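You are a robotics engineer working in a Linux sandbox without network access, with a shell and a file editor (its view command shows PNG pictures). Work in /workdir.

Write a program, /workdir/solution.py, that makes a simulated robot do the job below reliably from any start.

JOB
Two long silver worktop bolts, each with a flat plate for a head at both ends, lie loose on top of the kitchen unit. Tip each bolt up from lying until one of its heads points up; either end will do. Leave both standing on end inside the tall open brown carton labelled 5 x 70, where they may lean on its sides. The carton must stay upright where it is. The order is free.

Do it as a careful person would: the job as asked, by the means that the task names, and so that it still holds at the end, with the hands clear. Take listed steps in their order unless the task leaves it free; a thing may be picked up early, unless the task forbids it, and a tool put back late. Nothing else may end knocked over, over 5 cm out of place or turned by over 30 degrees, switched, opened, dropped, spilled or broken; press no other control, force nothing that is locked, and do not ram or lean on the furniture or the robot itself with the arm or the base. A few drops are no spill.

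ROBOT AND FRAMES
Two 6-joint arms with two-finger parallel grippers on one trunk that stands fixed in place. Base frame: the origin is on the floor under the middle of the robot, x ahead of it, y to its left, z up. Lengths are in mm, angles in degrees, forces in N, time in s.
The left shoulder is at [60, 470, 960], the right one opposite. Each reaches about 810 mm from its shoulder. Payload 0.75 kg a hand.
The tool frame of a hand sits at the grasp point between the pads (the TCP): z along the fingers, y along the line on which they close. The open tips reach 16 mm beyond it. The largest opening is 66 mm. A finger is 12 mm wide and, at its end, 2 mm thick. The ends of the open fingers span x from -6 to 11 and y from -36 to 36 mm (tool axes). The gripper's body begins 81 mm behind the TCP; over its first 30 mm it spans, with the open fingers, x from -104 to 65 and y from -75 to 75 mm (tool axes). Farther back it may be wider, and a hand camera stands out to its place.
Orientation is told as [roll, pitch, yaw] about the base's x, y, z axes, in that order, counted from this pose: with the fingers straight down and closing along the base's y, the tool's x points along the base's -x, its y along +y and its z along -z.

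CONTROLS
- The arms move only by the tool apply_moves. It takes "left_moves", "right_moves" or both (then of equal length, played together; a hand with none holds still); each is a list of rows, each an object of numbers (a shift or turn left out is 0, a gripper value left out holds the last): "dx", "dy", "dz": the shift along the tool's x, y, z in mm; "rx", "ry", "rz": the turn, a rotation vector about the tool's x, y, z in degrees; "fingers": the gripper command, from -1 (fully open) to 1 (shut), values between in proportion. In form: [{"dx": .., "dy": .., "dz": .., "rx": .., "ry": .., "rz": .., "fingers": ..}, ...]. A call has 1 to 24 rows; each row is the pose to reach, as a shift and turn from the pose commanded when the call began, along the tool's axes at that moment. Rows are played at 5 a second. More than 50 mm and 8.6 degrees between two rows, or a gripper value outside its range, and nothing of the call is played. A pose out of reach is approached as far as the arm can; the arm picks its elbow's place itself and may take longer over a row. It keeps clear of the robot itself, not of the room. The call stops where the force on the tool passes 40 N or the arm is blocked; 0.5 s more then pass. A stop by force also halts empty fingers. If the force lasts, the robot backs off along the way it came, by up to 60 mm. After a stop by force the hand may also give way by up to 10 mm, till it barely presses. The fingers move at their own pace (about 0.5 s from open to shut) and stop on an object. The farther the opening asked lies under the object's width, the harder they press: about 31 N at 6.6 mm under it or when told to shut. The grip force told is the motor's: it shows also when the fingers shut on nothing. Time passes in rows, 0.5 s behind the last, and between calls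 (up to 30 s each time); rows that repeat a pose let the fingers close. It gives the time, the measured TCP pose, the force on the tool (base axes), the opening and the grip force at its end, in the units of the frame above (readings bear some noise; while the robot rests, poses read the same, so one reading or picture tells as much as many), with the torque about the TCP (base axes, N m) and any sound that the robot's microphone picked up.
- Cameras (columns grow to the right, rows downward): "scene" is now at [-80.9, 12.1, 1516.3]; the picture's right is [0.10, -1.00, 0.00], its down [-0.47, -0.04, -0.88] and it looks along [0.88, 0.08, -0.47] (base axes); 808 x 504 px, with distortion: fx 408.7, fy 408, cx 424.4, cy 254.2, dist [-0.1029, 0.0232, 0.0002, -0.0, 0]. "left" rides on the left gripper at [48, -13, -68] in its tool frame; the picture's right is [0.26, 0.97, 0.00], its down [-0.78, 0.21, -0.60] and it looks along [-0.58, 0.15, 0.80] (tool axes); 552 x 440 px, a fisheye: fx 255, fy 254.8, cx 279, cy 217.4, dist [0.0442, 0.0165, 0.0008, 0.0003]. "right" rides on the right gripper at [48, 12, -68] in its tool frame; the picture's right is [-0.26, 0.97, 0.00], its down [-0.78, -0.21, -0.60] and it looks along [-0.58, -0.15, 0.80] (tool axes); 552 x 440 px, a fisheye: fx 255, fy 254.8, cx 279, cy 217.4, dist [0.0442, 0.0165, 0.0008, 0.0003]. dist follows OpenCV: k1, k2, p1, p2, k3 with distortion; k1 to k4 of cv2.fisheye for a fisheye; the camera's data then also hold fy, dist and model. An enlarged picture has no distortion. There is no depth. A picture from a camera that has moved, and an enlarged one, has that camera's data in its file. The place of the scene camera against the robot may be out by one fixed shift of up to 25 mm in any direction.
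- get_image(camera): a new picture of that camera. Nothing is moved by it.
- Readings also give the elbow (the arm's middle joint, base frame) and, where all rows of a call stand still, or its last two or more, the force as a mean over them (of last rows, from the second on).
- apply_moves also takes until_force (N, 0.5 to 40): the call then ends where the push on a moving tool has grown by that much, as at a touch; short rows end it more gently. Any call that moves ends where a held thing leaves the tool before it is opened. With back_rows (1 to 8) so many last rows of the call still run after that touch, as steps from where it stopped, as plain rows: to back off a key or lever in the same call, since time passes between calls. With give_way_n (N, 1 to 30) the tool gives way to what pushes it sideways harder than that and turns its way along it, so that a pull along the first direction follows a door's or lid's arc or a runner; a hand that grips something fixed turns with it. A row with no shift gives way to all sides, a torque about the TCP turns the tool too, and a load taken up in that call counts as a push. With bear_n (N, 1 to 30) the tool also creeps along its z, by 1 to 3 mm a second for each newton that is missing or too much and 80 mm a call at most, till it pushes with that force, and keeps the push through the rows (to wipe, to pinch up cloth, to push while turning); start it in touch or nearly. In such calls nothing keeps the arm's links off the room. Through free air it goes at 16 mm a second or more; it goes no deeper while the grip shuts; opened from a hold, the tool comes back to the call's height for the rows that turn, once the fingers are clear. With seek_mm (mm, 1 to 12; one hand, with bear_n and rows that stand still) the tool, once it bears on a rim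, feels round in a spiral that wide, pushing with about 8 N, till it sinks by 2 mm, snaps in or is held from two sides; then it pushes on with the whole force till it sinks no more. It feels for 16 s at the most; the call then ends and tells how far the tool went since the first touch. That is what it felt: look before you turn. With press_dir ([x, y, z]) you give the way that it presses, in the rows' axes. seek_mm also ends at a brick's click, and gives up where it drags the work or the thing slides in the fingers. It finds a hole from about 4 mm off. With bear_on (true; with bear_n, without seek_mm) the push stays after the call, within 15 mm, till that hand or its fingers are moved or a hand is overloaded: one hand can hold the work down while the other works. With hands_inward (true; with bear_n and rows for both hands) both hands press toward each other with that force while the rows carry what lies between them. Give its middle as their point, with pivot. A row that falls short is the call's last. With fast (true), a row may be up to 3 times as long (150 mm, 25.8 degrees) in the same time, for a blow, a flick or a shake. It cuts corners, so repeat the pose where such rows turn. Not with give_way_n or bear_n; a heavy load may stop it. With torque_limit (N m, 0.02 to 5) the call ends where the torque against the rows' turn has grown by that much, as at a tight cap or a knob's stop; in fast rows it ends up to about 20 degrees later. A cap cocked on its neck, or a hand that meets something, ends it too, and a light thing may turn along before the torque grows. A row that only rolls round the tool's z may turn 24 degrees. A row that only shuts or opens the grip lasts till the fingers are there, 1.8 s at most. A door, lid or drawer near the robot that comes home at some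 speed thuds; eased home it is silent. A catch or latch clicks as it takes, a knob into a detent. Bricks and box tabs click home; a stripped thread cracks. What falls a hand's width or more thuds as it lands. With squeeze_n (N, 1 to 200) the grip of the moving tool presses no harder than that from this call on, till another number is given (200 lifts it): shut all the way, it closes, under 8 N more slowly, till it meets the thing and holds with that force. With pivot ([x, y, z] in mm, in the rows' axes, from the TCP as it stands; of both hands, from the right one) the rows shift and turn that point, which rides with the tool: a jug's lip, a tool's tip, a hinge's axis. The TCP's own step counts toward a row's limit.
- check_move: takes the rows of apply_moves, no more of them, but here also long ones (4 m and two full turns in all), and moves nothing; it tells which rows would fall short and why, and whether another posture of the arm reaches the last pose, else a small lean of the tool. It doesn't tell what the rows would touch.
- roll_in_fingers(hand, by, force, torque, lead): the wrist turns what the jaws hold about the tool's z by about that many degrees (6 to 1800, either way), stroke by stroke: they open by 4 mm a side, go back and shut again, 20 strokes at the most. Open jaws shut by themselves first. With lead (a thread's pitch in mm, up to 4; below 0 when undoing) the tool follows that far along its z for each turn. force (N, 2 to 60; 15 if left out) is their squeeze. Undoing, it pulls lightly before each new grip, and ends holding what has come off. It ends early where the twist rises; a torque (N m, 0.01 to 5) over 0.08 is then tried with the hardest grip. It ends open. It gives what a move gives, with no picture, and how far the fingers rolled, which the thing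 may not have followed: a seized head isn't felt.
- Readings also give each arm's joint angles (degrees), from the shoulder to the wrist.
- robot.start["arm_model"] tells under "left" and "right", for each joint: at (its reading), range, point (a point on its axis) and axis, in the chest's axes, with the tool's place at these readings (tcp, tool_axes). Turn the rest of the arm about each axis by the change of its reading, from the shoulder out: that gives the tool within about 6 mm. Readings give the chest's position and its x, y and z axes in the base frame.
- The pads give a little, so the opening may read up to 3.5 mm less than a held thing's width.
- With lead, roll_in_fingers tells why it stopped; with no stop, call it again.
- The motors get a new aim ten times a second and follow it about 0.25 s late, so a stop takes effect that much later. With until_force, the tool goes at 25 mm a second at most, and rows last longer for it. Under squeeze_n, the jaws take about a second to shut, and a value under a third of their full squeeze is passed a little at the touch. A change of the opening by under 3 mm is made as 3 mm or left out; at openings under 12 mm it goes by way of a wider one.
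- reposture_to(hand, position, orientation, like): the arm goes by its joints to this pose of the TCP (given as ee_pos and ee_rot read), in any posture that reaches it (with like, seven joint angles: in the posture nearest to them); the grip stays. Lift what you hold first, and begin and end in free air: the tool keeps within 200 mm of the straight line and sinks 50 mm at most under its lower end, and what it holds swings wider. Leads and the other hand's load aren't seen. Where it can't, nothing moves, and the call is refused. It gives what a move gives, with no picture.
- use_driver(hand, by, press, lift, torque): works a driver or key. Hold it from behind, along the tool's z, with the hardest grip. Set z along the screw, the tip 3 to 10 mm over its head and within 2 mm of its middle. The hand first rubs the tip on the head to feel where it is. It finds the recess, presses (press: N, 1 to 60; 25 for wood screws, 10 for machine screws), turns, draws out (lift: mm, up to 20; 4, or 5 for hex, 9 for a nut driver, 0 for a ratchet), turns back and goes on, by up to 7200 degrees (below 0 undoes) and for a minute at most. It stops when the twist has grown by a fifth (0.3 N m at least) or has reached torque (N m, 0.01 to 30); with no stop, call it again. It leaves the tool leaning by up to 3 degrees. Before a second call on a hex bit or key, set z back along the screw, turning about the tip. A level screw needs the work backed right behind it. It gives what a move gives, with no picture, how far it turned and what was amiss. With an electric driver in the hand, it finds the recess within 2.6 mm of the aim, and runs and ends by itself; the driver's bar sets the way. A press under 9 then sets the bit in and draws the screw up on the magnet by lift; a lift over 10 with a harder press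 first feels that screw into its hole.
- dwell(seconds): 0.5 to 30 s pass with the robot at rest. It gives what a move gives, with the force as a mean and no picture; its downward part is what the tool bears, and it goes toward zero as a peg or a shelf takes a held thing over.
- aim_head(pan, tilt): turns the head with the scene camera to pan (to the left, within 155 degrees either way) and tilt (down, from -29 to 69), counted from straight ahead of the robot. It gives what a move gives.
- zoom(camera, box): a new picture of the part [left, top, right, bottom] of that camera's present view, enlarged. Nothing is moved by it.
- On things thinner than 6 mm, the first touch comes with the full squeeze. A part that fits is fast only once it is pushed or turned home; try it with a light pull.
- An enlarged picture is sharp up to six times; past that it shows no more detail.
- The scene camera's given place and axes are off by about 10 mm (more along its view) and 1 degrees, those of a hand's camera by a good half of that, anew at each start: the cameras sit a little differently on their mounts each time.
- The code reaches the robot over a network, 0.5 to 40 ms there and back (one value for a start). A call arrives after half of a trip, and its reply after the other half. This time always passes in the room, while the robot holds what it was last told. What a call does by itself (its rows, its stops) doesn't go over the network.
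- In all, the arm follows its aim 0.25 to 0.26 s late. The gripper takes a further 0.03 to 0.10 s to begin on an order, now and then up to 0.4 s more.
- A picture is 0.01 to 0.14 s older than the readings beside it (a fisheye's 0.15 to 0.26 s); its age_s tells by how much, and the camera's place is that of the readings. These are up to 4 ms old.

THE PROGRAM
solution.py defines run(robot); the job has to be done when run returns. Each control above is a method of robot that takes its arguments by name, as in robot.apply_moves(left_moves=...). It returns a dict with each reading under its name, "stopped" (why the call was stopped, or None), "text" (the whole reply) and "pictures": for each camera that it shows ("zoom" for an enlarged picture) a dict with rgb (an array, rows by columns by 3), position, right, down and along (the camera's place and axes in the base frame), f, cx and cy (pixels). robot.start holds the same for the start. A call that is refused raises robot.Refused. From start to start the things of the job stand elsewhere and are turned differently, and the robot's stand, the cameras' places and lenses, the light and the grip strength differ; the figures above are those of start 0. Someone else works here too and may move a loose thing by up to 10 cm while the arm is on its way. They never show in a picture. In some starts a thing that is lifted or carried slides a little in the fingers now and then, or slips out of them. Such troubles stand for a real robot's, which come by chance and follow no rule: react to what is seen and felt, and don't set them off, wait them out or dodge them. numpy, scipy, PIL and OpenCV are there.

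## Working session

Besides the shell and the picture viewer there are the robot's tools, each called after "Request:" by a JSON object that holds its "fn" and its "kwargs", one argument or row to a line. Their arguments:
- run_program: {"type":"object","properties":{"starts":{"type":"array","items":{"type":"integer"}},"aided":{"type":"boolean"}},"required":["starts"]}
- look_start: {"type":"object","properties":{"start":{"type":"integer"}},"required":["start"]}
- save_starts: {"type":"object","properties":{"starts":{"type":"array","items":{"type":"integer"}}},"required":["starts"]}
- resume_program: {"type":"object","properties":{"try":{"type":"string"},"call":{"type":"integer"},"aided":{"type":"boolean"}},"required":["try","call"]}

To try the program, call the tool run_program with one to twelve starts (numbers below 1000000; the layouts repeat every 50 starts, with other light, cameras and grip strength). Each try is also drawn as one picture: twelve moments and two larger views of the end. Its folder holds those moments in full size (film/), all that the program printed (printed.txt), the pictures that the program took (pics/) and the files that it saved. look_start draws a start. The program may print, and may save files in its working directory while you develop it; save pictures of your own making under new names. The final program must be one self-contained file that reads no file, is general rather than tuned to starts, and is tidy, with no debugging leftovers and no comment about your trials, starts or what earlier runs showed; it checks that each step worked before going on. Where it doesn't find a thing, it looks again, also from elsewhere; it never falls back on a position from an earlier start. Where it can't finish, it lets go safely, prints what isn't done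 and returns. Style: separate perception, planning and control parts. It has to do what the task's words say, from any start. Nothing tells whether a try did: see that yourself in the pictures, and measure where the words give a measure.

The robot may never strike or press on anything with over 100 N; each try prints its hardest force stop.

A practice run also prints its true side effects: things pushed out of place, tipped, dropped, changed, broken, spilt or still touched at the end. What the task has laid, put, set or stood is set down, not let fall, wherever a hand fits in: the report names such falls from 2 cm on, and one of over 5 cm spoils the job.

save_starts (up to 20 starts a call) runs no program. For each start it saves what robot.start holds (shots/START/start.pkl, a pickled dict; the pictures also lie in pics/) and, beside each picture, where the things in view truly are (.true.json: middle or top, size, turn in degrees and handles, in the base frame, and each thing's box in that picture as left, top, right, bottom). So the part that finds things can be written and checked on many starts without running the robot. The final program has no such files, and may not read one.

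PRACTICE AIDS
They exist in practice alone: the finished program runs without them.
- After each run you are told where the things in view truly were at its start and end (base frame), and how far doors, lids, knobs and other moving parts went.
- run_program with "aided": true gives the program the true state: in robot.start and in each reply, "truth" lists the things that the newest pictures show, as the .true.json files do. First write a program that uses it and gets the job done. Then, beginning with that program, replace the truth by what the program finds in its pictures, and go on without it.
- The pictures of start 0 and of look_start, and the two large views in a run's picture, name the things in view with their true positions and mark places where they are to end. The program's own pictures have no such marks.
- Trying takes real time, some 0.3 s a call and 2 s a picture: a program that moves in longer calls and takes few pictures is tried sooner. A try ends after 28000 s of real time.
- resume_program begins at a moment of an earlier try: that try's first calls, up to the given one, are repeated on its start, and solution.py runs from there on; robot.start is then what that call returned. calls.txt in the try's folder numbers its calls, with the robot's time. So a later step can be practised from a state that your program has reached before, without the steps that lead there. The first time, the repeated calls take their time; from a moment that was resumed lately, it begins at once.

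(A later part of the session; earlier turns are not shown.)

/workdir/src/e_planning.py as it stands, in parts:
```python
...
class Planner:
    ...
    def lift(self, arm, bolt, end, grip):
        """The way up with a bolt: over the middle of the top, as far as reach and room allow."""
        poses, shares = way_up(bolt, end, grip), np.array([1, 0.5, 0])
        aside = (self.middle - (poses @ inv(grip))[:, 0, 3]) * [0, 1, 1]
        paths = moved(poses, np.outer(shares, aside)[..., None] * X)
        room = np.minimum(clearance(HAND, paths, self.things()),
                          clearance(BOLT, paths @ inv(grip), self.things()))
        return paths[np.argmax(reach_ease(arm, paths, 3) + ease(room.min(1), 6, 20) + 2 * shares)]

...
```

```bash
cd /workdir/dev && sed -i 's/np.array(\[1, 0.5, 0\])/np.array([0, 0.5, 1])/' ../src/e_planning.py && export OMP_NUM_THREADS=1 && (python3 t10.py $(seq 0 14) > /tmp/a.txt & python3 t10.py $(seq 15 29) > /tmp/b.txt; wait); cat /tmp/a.txt /tmp/b.txt | cut -c1-200
```

```text
mount 0.56 [ 1.6 -3.7 -0.3]
mount 0.67 [ 4.   1.3 -5.3]
0 [490.  13.] 133
     l-1 -0.45 (1.9s) lean25 own -0.09 oth -inf foot[-14, 5, 2] slant9 room12/500~ side120 sight0.80
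     r-1 -1.24 (8.3s) lean25 own -inf oth -1.24 HAND -0.81 [0.0, -50.0, 270.0] roll76 (0.2s)~ foot[15, 1, 3] slant9 room9/11~ side110 sight0.87
mount 0.7 [ 1.3 -0.7 -0.1]
mount 0.73 [-4.3 -6.   4.4]
1 [ 394. -149.] -75
     r+1 -0.06 (2.2s) lean25 own -0.06 oth -1.38 foot[9, 5, 3] slant0 room13/500~ side240 sight0.87
     l+1 -0.47 (10.4s) lean25 own -0.47 oth -1.19 foot[-19, 0, 3] slant17 room9/5 side100 sight0.87
mount 0.71 [-3.3  2.8  3.1]
mount 0.72 [-2.8  4.9  4.3]
2 [ 371. -193.] -65
     r-1 -0.06 (2.2s) lean25 own -0.06 oth -1.45 foot[8, 3, 3] slant0 room14/500~ side240 sight0.87~
     l+1 -1.30 (11.0s) lean25 own -1.62 oth -1.30 HAND -0.23 [0.0, 50.0, 90.0] roll52 (0.2s)~ foot[-21, -6, 1] slant0 room12/5~ side280 sight0.93
mount 0.72 [-0.7  0.6  0.6]
mount 0.7 [-3.4 -4.1  8.8]
3 [374.  52.] 159
     l-1 -0.06 (2.0s) lean25 own -0.06 oth -inf foot[8, 1, 3] slant0 room16/500 side90 sight0.87
     r-1 -2.07 (9.8s) lean25 own -inf oth -1.66 HAND -0.64 [-45.0, -100.0, 90.0] roll52 (0.2s)~ foot[-16, 10, 7] slant0 room9/4~ side90 sight0.87
mount 0.77 [ 2.4  0.2 -0.4]
mount 0.73 [-1.3  9.8 -2.3]
4 [430. -33.] -69
     r-1 -0.06 (2.3s) lean25 own -0.06 oth -1.34 foot[9, 5, 3] slant0 room12/500~ side250 sight0.87
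     l+1 -0.32 (10.8s) lean25 own -0.32 oth -1.33 foot[-20, -1, 3] slant0 room10/7 side110 sight0.87
mount 0.74 [ 4.3 -0.5 -1.4]
mount 0.73 [4.8 3.  5.8]
5 [ 435. -134.] -127
     r-1 -0.16 (2.1s) lean25 own -0.16 oth -1.38 foot[-12, 5, 3] slant0 room12/500~ side210 sight0.60~
     l-1 -0.99 (10.4s) lean20 own -0.84 oth -1.35 foot[12, 0, 11] slant17 room7/5 side100 sight0.87
mount 0.67 [ 2.7 -4.1 -0.9]
mount 0.7 [ 8.   7.2 -1.4]
6 [400. -70.] 115
     l-1 -0.15 (1.8s) lean25 own -0.15 oth -1.41 foot[-13, 5, 3] slant9 room12/500 side100 sight0.80
     r-1 -1.17 (8.3s) lean25 own -1.82 oth -1.17 HAND -0.30 [0.0, 150.0, 90.0] roll52 (0.2s)~~ foot[16, 1, 1] slant9 room11/11 side100 sight0.80
mount 0.59 [-3.7  1.   4.1]
mount 0.7 [-0.1 -4.   2.8]
7 [478.  -1.] 87
     r-1 -0.24 (1.8s) lean25 own -0.24 oth -1.33 foot[-16, 4, 3] slant17 room13/500 side270 sight0.73
     l+1 -0.36 (8.0s) lean25 own -0.36 oth -1.55 foot[19, 0, 3] slant17 room13/16 side90 sight0.73
mount 0.67 [-4.4 -1.   3.6]
mount 0.73 [-2.1 -0.7  2.5]
8 [412.  22.] -90
     l+1 -0.07 (3.5s) lean25 own -0.07 oth -1.10 foot[15, 5, 1] slant0 room13/500 side100 sight0.87
     r+1 -0.21 (18.8s) lean25 own -0.21 oth -1.08 foot[-15, 1, 2] slant9 room10/7~ side250 sight0.87~
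mount 0.69 [ 3.7 -0.7 -1.5]
mount 0.79 [-5.5  2.6  8.6]
9 [ 440. -104.] -111
     r+1 -0.16 (2.4s) lean25 own -0.16 oth -1.24 foot[-9, 5, 3] slant0 room12/500~ side210 sight0.60~
     l+1 -1.26 (11.6s) lean25 own -0.90 oth -1.17 foot[7, 1, 9] slant17 room7/3~ side100 sight0.87
mount 0.71 [-2.1  4.   2.5]
mount 0.72 [-0.3  1.8  5.1]
10 [385.   8.] 44
     r+1 -0.06 (2.8s) lean25 own -0.06 oth -inf foot[11, 5, 3] slant0 room12/500~ side250 sight0.87
     l-1 -1.12 (7.8s) lean25 own -inf oth -1.12 HAND -0.60 [-45.0, -150.0, 90.0] roll52 (0.2s)~~ foot[-13, 1, 2] slant0 room10/6 side260 sight0.87
mount 0.69 [ 4.7 -6.3 -1.4]
mount 0.65 [-3.5  4.8 -4.9]
11 [ 393. -229.] 143
     r+1 -1.39 (1.8s) lean25 own -1.39 oth -inf foot[15, 4, 3] slant9 room13/500~ side150 sight0.00 WATCH -0.78 [  1. 242. 180.] (0.2s)~
     l+1 -3.50 (7.5s) lean15 own -2.18 oth -4.11 foot[8, 1, 7] slant24 room8/-3~ side130 sight0.60
mount 0.69 [-5.2  5.3  7.5]
mount 0.7 [  8.1  -0.6 -12.6]
12 [434.  39.] 34
     r+1 -0.15 (1.8s) lean25 own -0.15 oth -inf foot[10, 5, 3] slant9 room10/500 side250 sight0.87
     l+1 -1.20 (7.9s) lean25 own -inf oth -1.20 HAND -0.53 [-45.0, -150.0, 90.0] roll52 (0.2s)~~ foot[-13, 1, 2] slant9 room10/6 side250 sight0.87
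mount 0.73 [-2.1 -4.2  3.2]
mount 0.72 [ 7.8 -1.  -7.8]
13 [409.  31.] -63
     l+1 -0.09 (2.2s) lean25 own -0.09 oth -1.15 foot[12, 5, 3] slant0 room12/500~ side140 sight0.67~
     r-1 -0.38 (10.0s) lean25 own -0.38 oth -1.35 foot[-16, 1, 2] slant17 room11/5~ side280 sight0.87
mount 0.7 [-11.    5.1   1.6]
mount 0.78 [-1.2  5.   1.9]
14 [417. -35.] 114
     l+1 -0.51 (1.8s) lean25 own -0.09 oth -1.53 foot[-14, 5, 1] slant9 room12/500 side100 sight0.80
     r-1 -1.17 (8.2s) lean25 own -2.03 oth -1.17 HAND -0.53 [-45.0, 150.0, 90.0] roll52 (0.2s)~~ foot[17, 1, 2] slant9 room12/11 side100 sight0.80
mount 0.68 [-8.4 -3.5  2. ]
mount 0.68 [-8.9 -0.1 -1.6]
15 [370.  13.] -61
     r-1 -0.06 (2.3s) lean25 own -0.06 oth -1.15 foot[-9, 5, 3] slant0 room12/500~ side260 sight0.87
     l+1 -0.55 (10.8s) lean25 own -0.55 oth -1.16 foot[20, -6, 1] slant0 room12/4~ side140 sight0.53~
mount 0.77 [ 4.7 -5.5 -3.4]
mount 0.74 [ 3.   2.5 -2.5]
16 [441.  49.] -90
     l+1 -0.06 (3.2s) lean25 own -0.06 oth -1.15 foot[12, 5, 3] slant0 room12/500 side110 sight0.87
     r-1 -0.27 (8.8s) lean25 own -0.27 oth -1.14 foot[-15, 1, 2] slant9 room11/5~ side250 sight0.87~
mount 0.68 [-7.3  0.6  2.5]
mount 0.65 [ 1.1  1.9 -8.4]
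17 [ 373. -196.] 179
     r-1 -0.82 (1.6s) lean25 own -0.82 oth -1.44 foot[17, 4, 4] slant0 room14/500~ side180 sight0.40~
     l+1 -2.04 (5.7s) lean20 own -1.01 oth -2.01 foot[-12, -5, 3] slant17 room7/6 side100 sight0.80
mount 0.72 [  8.2  -1.4 -10.8]
mount 0.77 [1.7 4.2 3.3]
18 [431.  29.] 157
     l+1 -0.06 (3.0s) lean25 own -0.06 oth -inf foot[9, 4, 3] slant0 room13/500~ side110 sight0.87
     r+1 -1.77 (8.7s) lean25 own -inf oth -1.47 HAND -0.72 [0.0, -50.0, 270.0] roll76 (0.2s)~ foot[-16, 6, 7] slant0 room13/8~ side110 sight0.87
mount 0.74 [ 1.8 -4.5  0.3]
mount 0.74 [ 2.9 -4.9 -4.2]
19 [435.  51.] -40
     r+1 -0.15 (2.2s) lean25 own -0.15 oth -1.23 foot[8, 1, 3] slant9 room13/500 side250 sight0.87
     l+1 -0.34 (10.9s) lean25 own -0.34 oth -1.60 foot[-22, -6, 1] slant0 room7/8~ side150 sight0.60~
mount 0.68 [ 8.5 -5.1 -6.7]
mount 0.74 [ 0.3 -1.  -1.7]
20 [445. -40.] -103
     r-1 -0.12 (3.7s) lean25 own -0.12 oth -1.15 foot[15, 4, 4] slant0 room13/500 side250 sight0.87
     l-1 -0.23 (18.6s) lean25 own -0.23 oth -1.15 foot[-15, 1, 3] slant9 room12/9 side100 sight0.87
mount 0.7 [  8.9  -1.3 -10.8]
mount 0.68 [ 5.4 -0.4 -0.6]
21 [427. -43.] -154
     r-1 -0.40 (2.2s) lean25 own -0.40 oth -1.15 foot[16, 4, 4] slant24 room13/500~ side210 sight0.73~
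     l-1 -0.55 (10.0s) lean25 own -0.19 oth -1.65 foot[-12, -6, 1] slant9 room13/7~ side110 sight0.87
mount 0.64 [ 0.6 -3.3  5.7]
mount 0.73 [ 7.8 -2.   1.9]
22 [399.  24.] -4
     r+1 -0.24 (2.4s) lean25 own -0.09 oth -2.24 foot[8, -2, 1] slant0 room15/500~ side240 sight0.80
     l-1 -1.37 (12.9s) lean25 own -1.37 oth -1.54 foot[-19, 0, 3] slant17 room13/6~ side180 sight0.00 WATCH -0.67 [  59. -152.  176.] (0.2s)~
mount 0.65 [ 0.5 -1.3 -5.5]
mount 0.72 [ 0.5  4.7 -8.5]
23 [382.  -7.] -121
     l+1 -0.06 (2.3s) lean25 own -0.06 oth -1.18 foot[-9, 5, 3] slant0 room12/500~ side100 sight0.87
     r-1 -0.32 (11.8s) lean25 own -0.32 oth -1.36 foot[16, 1, 3] slant9 room12/5 side220 sight0.73~
mount 0.73 [ 2.2  0.1 -5.8]
mount 0.73 [ 1.3  0.1 -5.8]
24 [ 394. -179.] 30
     r+1 -0.06 (1.9s) lean25 own -0.06 oth -inf foot[-11, 5, 3] slant0 room12/500~ side240 sight0.80
     l-1 -1.46 (8.6s) lean25 own -inf oth -1.26 HAND -0.25 [0.0, 50.0, 90.0] roll52 (0.2s)~ foot[18, 5, 1] slant0 room12/10~ side240 sight0.80
mount 0.75 [-2.  -1.6 -1.7]
mount 0.74 [ 5.8 -7.9 -9.5]
25 [384.   6.] -25
     r+1 -0.06 (3.5s) lean25 own -0.06 oth -1.45 foot[8, 0, 3] slant0 room17/500 side260 sight0.87
     l+1 -0.71 (24.9s) lean25 own -0.69 oth -1.44 foot[-19, 0, 3] slant0 room13/4~ side150 sight0.40~
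mount 0.68 [ 0.6  2.2 -5. ]
mount 0.71 [-5.5 -4.9  1.4]
26 [409.  25.] 174
     l+1 -0.06 (1.9s) lean25 own -0.06 oth -2.66 foot[8, 0, 3] slant0 room17/500~ side100 sight0.87
     r+1 -1.41 (9.1s) lean25 own -4.60 oth -1.41 HAND -0.71 [0.0, -50.0, 270.0] roll76 (0.2s)~ foot[-12, -6, 3] slant9 room9/4~ side90 sight0.87
mount 0.67 [1.9 1.9 0.7]
mount 0.71 [ 0.1 -2.1 -2.2]
27 [ 440. -179.] -154
     r+1 -0.53 (2.1s) lean25 own -0.53 oth -2.23 foot[-13, 5, 3] slant0 room12/500~ side190 sight0.53~
     l-1 -1.73 (9.9s) lean15 own -1.06 oth -1.48 foot[11, -4, 6] slant17 room8/8 side100 sight0.80
mount 0.63 [0.2 1.7 5. ]
mount 0.67 [ 6.2  0.9 -6. ]
28 [509.   8.] -83
     r+1 -0.19 (3.2s) lean25 own -0.19 oth -1.11 foot[-10, -5, 1] slant9 room10/500~ side240 sight0.87
     l+1 -2.00 (20.5s) lean20 own -0.53 oth -1.29 foot[17, 1, 9] slant9 room12/6~ side110 sight0.87
mount 0.72 [ 4.9  1.4 -2.6]
mount 0.63 [-7.1 -4.3  0.1]
29 [ 375. -152.] 97
     r+1 -0.08 (2.0s) lean25 own -0.08 oth -1.33 foot[14, 5, 2] slant0 room12/500~ side290 sight0.87~
     l-1 -1.02 (7.4s) lean20 own -0.50 oth -1.16 foot[-9, 0, 6] slant17 room13/6~ side90 sight0.80
```

```bash
cd /workdir/dev && cat t34.py t32.py | cut -c1-260
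```

```text
"""second-bolt insertion statistics in the toy. usage: t34.py planning_source part nparts"""
from toy import *
import os
exec(open('/workdir/src/b_shapes.py').read(),vars(t10)); exec(open(sys.argv[1]).read(),vars(t10))
part,parts=int(sys.argv[2]),int(sys.argv[3]); states=pickle.load(open('states.pkl','rb')); res=[]; t0=time.time(); tp=0
for s,arms,P in cases(range(part,30,parts)):
    P0=[(arm,end) for arm in arms for end in (1,-1) if P.placing(arm,inv(stub_grip(end)),end).worth>-1.6]
    for k,(_,kind,L) in enumerate([x for x in states if x[0]==s]):
        rng=np.random.default_rng(100*s+k); arm,end=P0[rng.integers(len(P0))]; held=inv(stub_grip(end))
        sg=np.sign(L[2,0]); top=make_pose(L[:3,3]+60*sg*L[:3,0]); seen=moved(top,rng.normal(0,1,3),rng.normal(0,1,3))@inv(top)@L
        P.standing=[P.carton@seen]; t1=time.time(); pl=P.placing(arm,held,end); tp+=time.time()-t1
        if pl.worth==-np.inf: res.append((s,k,kind,np.nan,np.nan,np.nan,np.nan,-9)); continue
        T=Toy(P.carton,rng); T.put(1,P.carton@L); T.go(T.aim,.3); hi,f0=place(T,1,pl,held,end)
        if os.environ.get('V') and (f0[2]>12 or gap(T.get(0),P.carton)[0]>8):
            B=inv(P.carton)@pl.bolt; I=lambda v:np.round(v).astype(int).tolist(); A=inv(P.carton)@pl.inside[0]@held
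            path=np.vstack([[pl.above],pl.inside,pl.down])@held; room=P.room_to_standing(np.linspace(path[:-1],path[1:],7)).min(0)
            print(s,k,kind,'first',I(L[:2,3]-75*sg*L[:2,0]),I(top[:2,3]),round(heading(L[:3,1])%180),'| in',I(A[:2,3]-75*end*A[:2,0]),'foot',I(B[:3,3]-75*end*B[:3,0]),round(heading(B[:3,1])%180),'room',I(room),'w',round(pl.worth,2),'| got',I(f0),'hi',round(hi)
        res.append((s,k,kind,f0[2],max(T.state(0)[0][2],T.state(1)[0][2]),gap(T.get(0),P.carton)[0],T.peak,pl.worth))
pickle.dump(res,open(f'/tmp/t34_{part}.pkl','wb')); print('time',round(time.time()-t0),'plan',round(tp/len(res),1))
"""first-bolt release statistics in the toy"""
from toy import *
import os
TIP=float(os.environ.get('TIP',4)); UP=int(os.environ.get('UP',0)); GAP=float(os.environ.get('GAP',4.5)); TY=float(os.environ.get('TY',11))
import inspect,textwrap
src=open('/workdir/src/e_planning.py').read().replace('[4, 11, 0]',f'[{TIP},{TY},0]').replace('half - 4.5',f'half - {GAP}')
exec(src,vars(t10))
rng=np.random.default_rng(1); res=[]; t0=time.time()
for s,arms,P in cases(range(30)):
    for arm in arms:
        for end in (1,-1):
            held=inv(stub_grip(end)); pl=P.placing(arm,held,end)
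            if pl.worth<-1.6: continue
            if UP: pl=pl._replace(away=np.array([moved(pl.down[-1],16*Z),pl.away]))
            for k in range(4):
                T=Toy(P.carton,rng); hi,f0=place(T,0,pl,held,end,True); foot,top=T.state(0)
                L=inv(P.carton)@pl.bolt; sx=np.sign(L[0,3]); res.append([sx*f0[0],sx*foot[0],sx*top[0],foot[1],top[1],gap(T.get(0),P.carton)[0]])
r=np.array(res); print(f'TIP {TIP} TY {TY} GAP {GAP} UP {UP}: n',len(r),'across',(r[:,2]<0).mean().round(3),'foot<5',(r[:,1]<5).mean().round(3),'foot x',r[:,1].mean().round(1),r[:,1].std().round(1),'carton moved',r[:,5].mean().round(1),r[:,5].max().round(1),ro
```

```bash
cd /workdir && ls && wc -l src/*.py && cat build.sh
```

```text
build.sh
dbg
dev
pics
runs
shots
solution.py
src
src_ok015
src_ok022
start0
  157 src/a_geometry.py
  191 src/b_shapes.py
  238 src/c_vision.py
  222 src/d_finders.py
  239 src/d_sight.py
  386 src/e_planning.py
  145 src/f_control.py
  418 src/h_job.py
 1996 total
#!/bin/sh
# debug build (default) or final build
cd /workdir
if [ "$1" = final ]; then cat src/*.py | grep -v '#DBG$' > solution.py; else cat src/*.py dev/debug.py > solution.py; fi
python -m py_compile solution.py && rm -rf __pycache__
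```

```bash
cd /workdir && cat src/h_job.py
```

```text
# ======================================================================================
# The job
# ======================================================================================

MOST_SETBACKS = 20
MOST_SEARCHES = 3       # for a bolt that is neither lying on the unit nor in the carton
MOST_TROUBLES = 4       # with one grip, after which the bolt is laid down and taken afresh
GOOD_SIGHT = 0.4        # the share of a held bolt that the head must see to guide it alone
MOST_TWIST = 5.0        # by which a hand is turned from where it reads
PRESS = 2.5             # how far below the expected touch the fingertips are aimed
ROUGH, FINE, SLIGHT = Doubt(25, (8, 16)), Doubt(8, (2,)), Doubt(5, (1,))

Hold = namedtuple("Hold", "arm end held passed troubles", defaults=(False, 0))


class Job:
    """Fetches the bolts one by one, checks every step, and starts afresh after a setback."""

    def __init__(self, robot):
        self.failures = (Setback, robot.Refused, np.linalg.LinAlgError)
        self.arms = [Arm(robot, "left"), Arm(robot, "right")]
        self.cameras = Cameras(robot, self.arms)
        self.planner = Planner(self.arms)
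        self.hold = None
        self.ways_out = {}      # for a hand in a tight place: the poses that lead out of it
        self.places = []        # where bolts have lain
        self.failed_grips = []
        self.lookouts = []
        self.searches = 0

    def run(self):
        for _ in range(MOST_SETBACKS):
            try:
                if self.work():
                    print("Both bolts stand in the carton.")
                    return
                break
            except self.failures as setback:
                print(f"Setback: {setback}.")
                if self.hold:
                    self.hold = self.hold._replace(troubles=self.hold.troubles + 1)
                SETBACKS.append(setback) #DBG
                if len(SETBACKS) > 9: break #DBG
        self.give_up()

    def work(self):
        """Carry on from whatever state things are in. False if a bolt is nowhere to be found."""
        self.back_out()
        if self.hold:
            self.find_carton()
        while self.searches < MOST_SEARCHES:
            if self.hold:
                self.deliver()
                continue
            self.survey()
            if len(self.planner.standing) == BOLTS:
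                return True
            if self.planner.lying:
                self.fetch()
            else:
                self.searches += 1
        return False

    def give_up(self):
        """Lay down what is held, take the hands away, and say what is left undone."""
        for step in (self.back_out, self.lay_down, self.back_out, self.go_home):
            try:
                step()
            except self.failures as setback:
                print(f"Setback: {setback}.")
        print(f"Not done: {len(self.planner.standing)} of {BOLTS} bolts stand in the carton.")
        if self.hold:
            print("One bolt is still held, as there is no safe place for it.")

    def holds(self, arm):
        return self.hold is not None and self.hold.arm is arm

    def back_out(self):
        """Leave any tight place the way that was noted for it, and see what is still held."""
        if self.hold and not self.hold.arm.pinches:
            print("The bolt has slipped out of the fingers.")
            self.hold = None
        while self.ways_out:
            arm, poses = self.ways_out.popitem()
            if not self.holds(arm) and arm.opening < GRIP_OPENING - 4:
                arm.grip(GRIP_OPENING)
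            arm.glide(*poses)

    def travel(self, arm, pose=None, more=()):
        """Swing an arm to a pose, or home."""
        arm.twist = np.zeros(3)
        goal = arm.home if pose is None else arm.joints_for(pose)
        if np.abs(goal - arm.aim).max() > 1:
            held = self.hold.held if self.holds(arm) else None
            arm.swing(self.planner.route(arm, goal, held, more))

    def go_home(self):
        for arm in self.arms:
            self.travel(arm)

    def find_carton(self):
        """See that the carton is still where it was, or else find it anew."""
        planner = self.planner
        before = planner.carton
        carton = None if before is None else self.cameras.carton_still_at(before)
        if carton is None:
            self.go_home()
            carton = self.cameras.find_carton()
        planner.standing = [carton @ inv(before) @ pose for pose in planner.standing]
        planner.carton, planner.head_eyes = carton, self.cameras.head_eyes

    def survey(self):
        """Account for both bolts: on the unit or, failing that, in the carton."""
        planner = self.planner
        self.go_home()
        self.find_carton()
        planner.lying = self.cameras.find_lying_bolts(planner.carton, planner.lying,
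                                                      BOLTS - len(planner.standing))
        if planner.middle is None and planner.lying:
            planner.middle = np.mean([pose[0, 3] for _, pose in planner.things()])
        if len(planner.lying) + len(planner.standing) < BOLTS:
            self.look_inside()
            self.go_home()

    def look_inside(self):
        """Count the bolts in the carton with a hand's camera."""
        planner, lenses = self.planner, self.cameras.lenses
        worth, pose, arm = max((planner.lookout(arm, lenses[arm], self.lookouts) + (arm,)
                                for arm in self.arms if not self.holds(arm)),
                               key=lambda lookout: lookout[0])
        print("lookout", arm.side, round(worth, 2)) #DBG
        if worth == -np.inf:
            raise Setback("no hand can look into the carton")
        self.lookouts.append(carry(pose, lenses[arm].eye[None])[0])
        self.travel(planner.other(arm))
        arm.open_on_the_way(FULL_OPENING)
        self.travel(arm, pose)
        unaccounted = BOLTS - len(planner.lying) - bool(self.hold)
        seen = self.cameras.bolts_in_carton(arm, planner.carton, unaccounted)
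        if seen or not self.hold:
            planner.standing = seen

    def fetch(self):
        """Take a lying bolt by a stub and lift it."""
        planner = self.planner
        pick = planner.next_pick(self.failed_grips)
        if pick is None:
            raise Setback("no bolt lies within reach")
        _, arm, bolt, end, grip = pick
        print("pick", arm.side, end, round(pick.worth, 2), offset(grip, stub_grip(end))[3:]) #DBG
        doubt = (22 if arm.shift.any() else 50) + 10 * min(len(self.failed_grips), 3)
        self.failed_grips.append(bolt @ grip)
        self.approach(arm, bolt, end, grip, doubt)
        if self.cameras.bolt_has_gone(bolt, planner.carton):
            arm.shift = planner.other(arm).shift.copy()
            raise Setback("the bolt has been moved")
        if not planner.other(arm).shift.any():
            planner.other(arm).shift = arm.shift.copy()
        self.pinch(arm, bolt, end, grip)
        planner.lying = [pose for pose in planner.lying if pose is not bolt]
        self.places.append(bolt)
        self.hold = Hold(arm, end, inv(arm.pose) @ bolt)
        self.ways_out.pop(arm)
        arm.glide(*planner.lift(arm, bolt, end, grip), step=10)
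        self.see_hold()
        self.failed_grips.pop()

    def approach(self, arm, bolt, end, grip, doubt, others=()):
        """Bring a hand to where it sees the whole bolt, and put its pose right by that."""
        arm.open_on_the_way(FULL_OPENING)
        self.travel(arm, way_in(bolt, end, grip)[0], [(BOLT, bolt)])
        self.cameras.bolt_before_hand(arm, bolt, end, doubt, 8, others)

    def pinch(self, arm, bolt, end, grip, giver=()):
        """Close in on a stub, looking again at each step, and shut the fingers on it.

        The bolt lies on the unit, unless the body of a giving arm is told.
        """
        def look():
            self.cameras.bolt_before_hand(arm, bolt, end, 6, 3, giver)

        far, near, close, there = way_in(bolt, end, grip)
        up = unit(np.cross(bolt[:3, 0], np.cross(-there[:3, 2], bolt[:3, 0])))
        outward = end * bolt[:3, 0]
        self.ways_out[arm] = [near, far]
        arm.open_on_the_way(GRIP_OPENING)
        arm.glide(near)
        look()
        target = moved(there, -PRESS * up - 1.5 * outward)
        touched = False
        for attempt in range(4):
            arm.glide(close, step=10)
            arm.settle()
            look()
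            if giver:
                arm.glide(target, step=6)
                arm.settle()
            else:
                touched = arm.set_down(target)
            look()
            out, high, aside = (arm.pose - there)[:3, 3] @ np.c_[outward, up, there[:3, 1]]
            print("pinch miss: out, up, aside", np.round([out, high, aside], 1), "touched" * touched) #DBG
            if -4 < out < 2 and -7 < high < (8 if touched else 2 + attempt) and abs(aside) < 4.5:
                arm.grip(0)
                print("opening", arm.opening) #DBG
                if arm.pinches:
                    return
                arm.grip(GRIP_OPENING)
                out, high, aside = -4, 0, 0
            if touched or high > 9:
                break
            target = moved(target, -0.5 * (out * outward + high * up + aside * there[:3, 1]))
        raise Setback("the fingers did not get hold of the stub")

    def see_hold(self):
        """Note how the bolt sits in the fingers."""
        arm, end, held = self.hold[:3]
        seen = self.cameras.bolt_in_hand(arm, held, end, [(CARTON, self.planner.carton)])
        print("held", offset(inv(seen), stub_grip(end))) #DBG
        self.hold = self.hold._replace(held=seen)

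    def check_hold(self):
        """It is a setback if the bolt has slid or swung in the fingers."""
        before = self.hold
        self.see_hold()
        old, new = (hold.held @ make_pose(PLATE_X[hold.end] * X) for hold in (before, self.hold))
        if np.greater(gap(old, new), (5, 12)).any() or angle_between(old[:3, 0], new[:3, 0]) > 5:
            raise Setback("the bolt has slid in the fingers")
        self.hold = before

    def deliver(self):
        """Take the held bolt one stage on: into the carton, to the other hand, or back down."""
        arm, end, held, passed, troubles = self.hold
        plan = self.planner.placing(arm, held, end, max(2, AMPLE_REACH - troubles))
        by_other = -np.inf if passed else self.planner.worth_by_other(arm, end)
        print("deliver", arm.side, round(plan.worth, 2), round(by_other, 2)) #DBG
        if max(plan.worth, by_other) == -np.inf or (troubles and troubles % MOST_TROUBLES == 0):
            self.lay_down()
            raise Setback("the bolt had to be laid down again")
        if plan.worth < by_other:
            self.hand_over()
        else:
            self.place(plan)

    def lay_down(self):
        """Lay a held bolt back on the unit, if need be with the hand that took it up."""
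        if not self.hold:
            return
        if self.hold.passed and self.way_to_lay_down() is None:
            self.hand_over()
        arm, path = self.hold.arm, self.way_to_lay_down()
        if path is None:
            raise Setback("there is no place to lay the bolt down")
        self.travel(self.planner.other(arm))
        self.travel(arm, path[0])
        arm.glide(*path[1:-1], step=10)
        self.let_go(path[-1])

    def way_to_lay_down(self):
        return self.planner.laying(self.hold.arm, self.hold.held, self.hold.end, self.places)

    def let_go(self, *away):
        """Open the fingers from a bolt that has been set down, and draw the hand away."""
        arm, self.hold = self.hold.arm, None
        self.ways_out = {arm: away}
        arm.relax()
        self.back_out()

    def hand_over(self):
        """Pass the bolt to the other hand, which takes the stub at its free end."""
        giver, end, held = self.hold[:3]
        taker = self.planner.other(giver)
        self.travel(taker)
        worth, bolt, grip = self.planner.handover(giver, held, end)
        if worth == -np.inf:
            self.hold = self.hold._replace(passed=True)
            raise Setback("the hands find no place to meet")
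        self.travel(giver, bolt @ inv(held))
        giver.settle()
        self.check_hold()
        bolt = giver.pose @ held
        others = giver.body()
        self.approach(taker, bolt, -end, grip, 25, others)
        self.pinch(taker, bolt, -end, grip, others)
        self.hold = Hold(taker, -end, inv(taker.pose) @ bolt, passed=True)
        self.ways_out = {giver: [way_off(bolt, end, inv(held))]}
        self.back_out()
        self.travel(giver, None, [(BOLT, bolt)])
        self.see_hold()

    def post_watcher(self, plan):
        """Bring the free hand to where its camera sees the placing. None if it can't get there."""
        arm, held, planner = self.hold.arm, self.hold.held, self.planner
        watcher = planner.other(arm)
        worth, pose = planner.watch_post(watcher, self.cameras.lenses[watcher], held, plan)
        print("watch post", round(worth, 2), pose[:3, 3]) #DBG
        if worth == -np.inf:
            return None
        watcher.open_on_the_way(FULL_OPENING)
        self.travel(watcher, pose, [(BOLT, arm.pose @ held)])
        self.cameras.carton_before_hand(watcher, planner.carton, arm.body())
        return watcher

    def gauge(self, watcher, doubt):
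        """Put the arm's pose right by where its bolt is seen. False if it isn't seen."""
        arm, end, held = self.hold[:3]
        seen = self.cameras.bolt_over_carton(arm, held, end, self.planner.carton, doubt, watcher)
        if seen is not None:
            arm.correct(seen @ inv(held))
            truth_check(self.planner.carton, seen) #DBG
        return seen is not None

    def check_and_gauge(self, watcher, doubt):
        """Make sure of the bolt, both in the fingers and against the carton."""
        self.check_hold()
        if not self.gauge(watcher, doubt):
            raise Setback("the held bolt is not to be seen over the carton")

    def allow_for_slide(self):
        """What the hand seems turned by beyond the error of its readings, the bolt has slid."""
        arm, end, held = self.hold[:3]
        bolt, stub = arm.pose @ held, make_pose(stub_middle(end))
        slide = unit(arm.twist) * max(0, np.linalg.norm(arm.twist) - MOST_TWIST)
        print("slide", slide) #DBG
        held = moved(held @ stub, turn=slide @ arm.pose[:3, :3]) @ inv(stub)
        arm.correct(bolt @ inv(held))
        self.hold = self.hold._replace(held=held)

    def foot_miss(self, goal):
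        """How far the held bolt's foot is from where it would be with the hand at goal."""
        arm, end, held = self.hold[:3]
        print("   foot miss", ((arm.pose - goal) @ held @ np.r_[-end * BOLT_HALF * X, 1])[:3]) #DBG
        return ((arm.pose - goal) @ held @ np.r_[-end * BOLT_HALF * X, 1])[:3]

    def place(self, plan):
        """Stand the held bolt in the carton, let go, and see that it stays there."""
        arm, planner = self.hold.arm, self.planner
        self.travel(planner.other(arm))
        self.travel(arm, plan.beside)
        self.check_hold()
        watcher, hard_to_see = None, plan.sight < GOOD_SIGHT or self.hold.troubles > 1
        if hard_to_see or not self.gauge(None, ROUGH._replace(least_views=2)):
            watcher = self.post_watcher(plan)
            self.check_and_gauge(watcher, ROUGH)
        self.allow_for_slide()
        plan = planner.placing(arm, self.hold.held, self.hold.end, 1, plan.side)
        if plan.worth == -np.inf:
            raise Setback("the carton is out of reach after all")
        print("placing", round(plan.worth, 2), "sight", round(plan.sight, 2), "side", plan.side, "foot", carry(inv(planner.carton) @ plan.bolt, -self.hold.end * BOLT_HALF * X[None]), "up", self.hold.end * (inv(planner.carton) @ plan.bolt)[:3, 0] * 135) #DBG
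        self.line_up(plan, watcher)
        plan = self.lower(plan, watcher)
        planner.standing.append(arm.pose @ self.hold.held)
        self.let_go(*plan.away)
        self.lookouts = []
        expected = len(planner.standing)
        for _ in range(3):
            self.look_inside()
            if len(planner.standing) >= expected:
                return
            print("Setback: DEBUG count fell short") #DBG
        raise Setback("the bolt is not to be seen in the carton")

    def line_up(self, plan, watcher):
        """Bring the held bolt to rest over the carton's mouth."""
        arm = self.hold.arm
        arm.glide(plan.beside)
        arm.settle(3)
        self.ways_out[arm] = [plan.beside]
        for _ in range(4):
            arm.glide(plan.above)
            arm.settle()
            self.check_and_gauge(watcher, FINE)
            miss = np.linalg.norm(self.foot_miss(plan.above)[:2])
            if miss < 3:
                break
        if miss > 6:
            raise Setback("the bolt does not come to rest over the carton's mouth")

    def lower(self, plan, watcher):
        """Lower the held bolt to the carton's floor, or onto the lower plate of the other.

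        If it is held up, as by its upper plate on the rim, it is tried again farther in.
        Returns the plan as it was carried out.
        """
        def height():
            return self.foot_miss(plan.down[-1])[2]

        arm = self.hold.arm
        self.ways_out[arm] = [plan.inside[0], plan.above, plan.beside]
        arm.glide(*plan.inside, step=7)
        self.gauge(watcher, FINE)
        self.foot_miss(plan.inside[-1]) #DBG
        self.ways_out[arm].insert(0, plan.inside[1])
        arm.glide(*plan.down, step=8)
        self.gauge(watcher, SLIGHT)
        if height() > 3:
            plan = self.planner.farther_in(plan, height() + 6)
            arm.glide(*plan.down, step=5)
            print("   farther in") #DBG
        if 3 < height() < 9:
            arm.settle()
        if height() > 6 + LEDGE_HEIGHT * len(self.planner.standing):
            self.planner.jams.append(plan.bolt)
            self.back_out()
            self.look_inside()
            raise Setback("the bolt does not get down to the carton's floor")
        return plan


def run(robot):
    robot = Spy(robot) #DBG
    try: #DBG
        return Job(robot).run() #DBG
    finally: #DBG
        dump(robot) #DBG
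    Job(robot).run()
```

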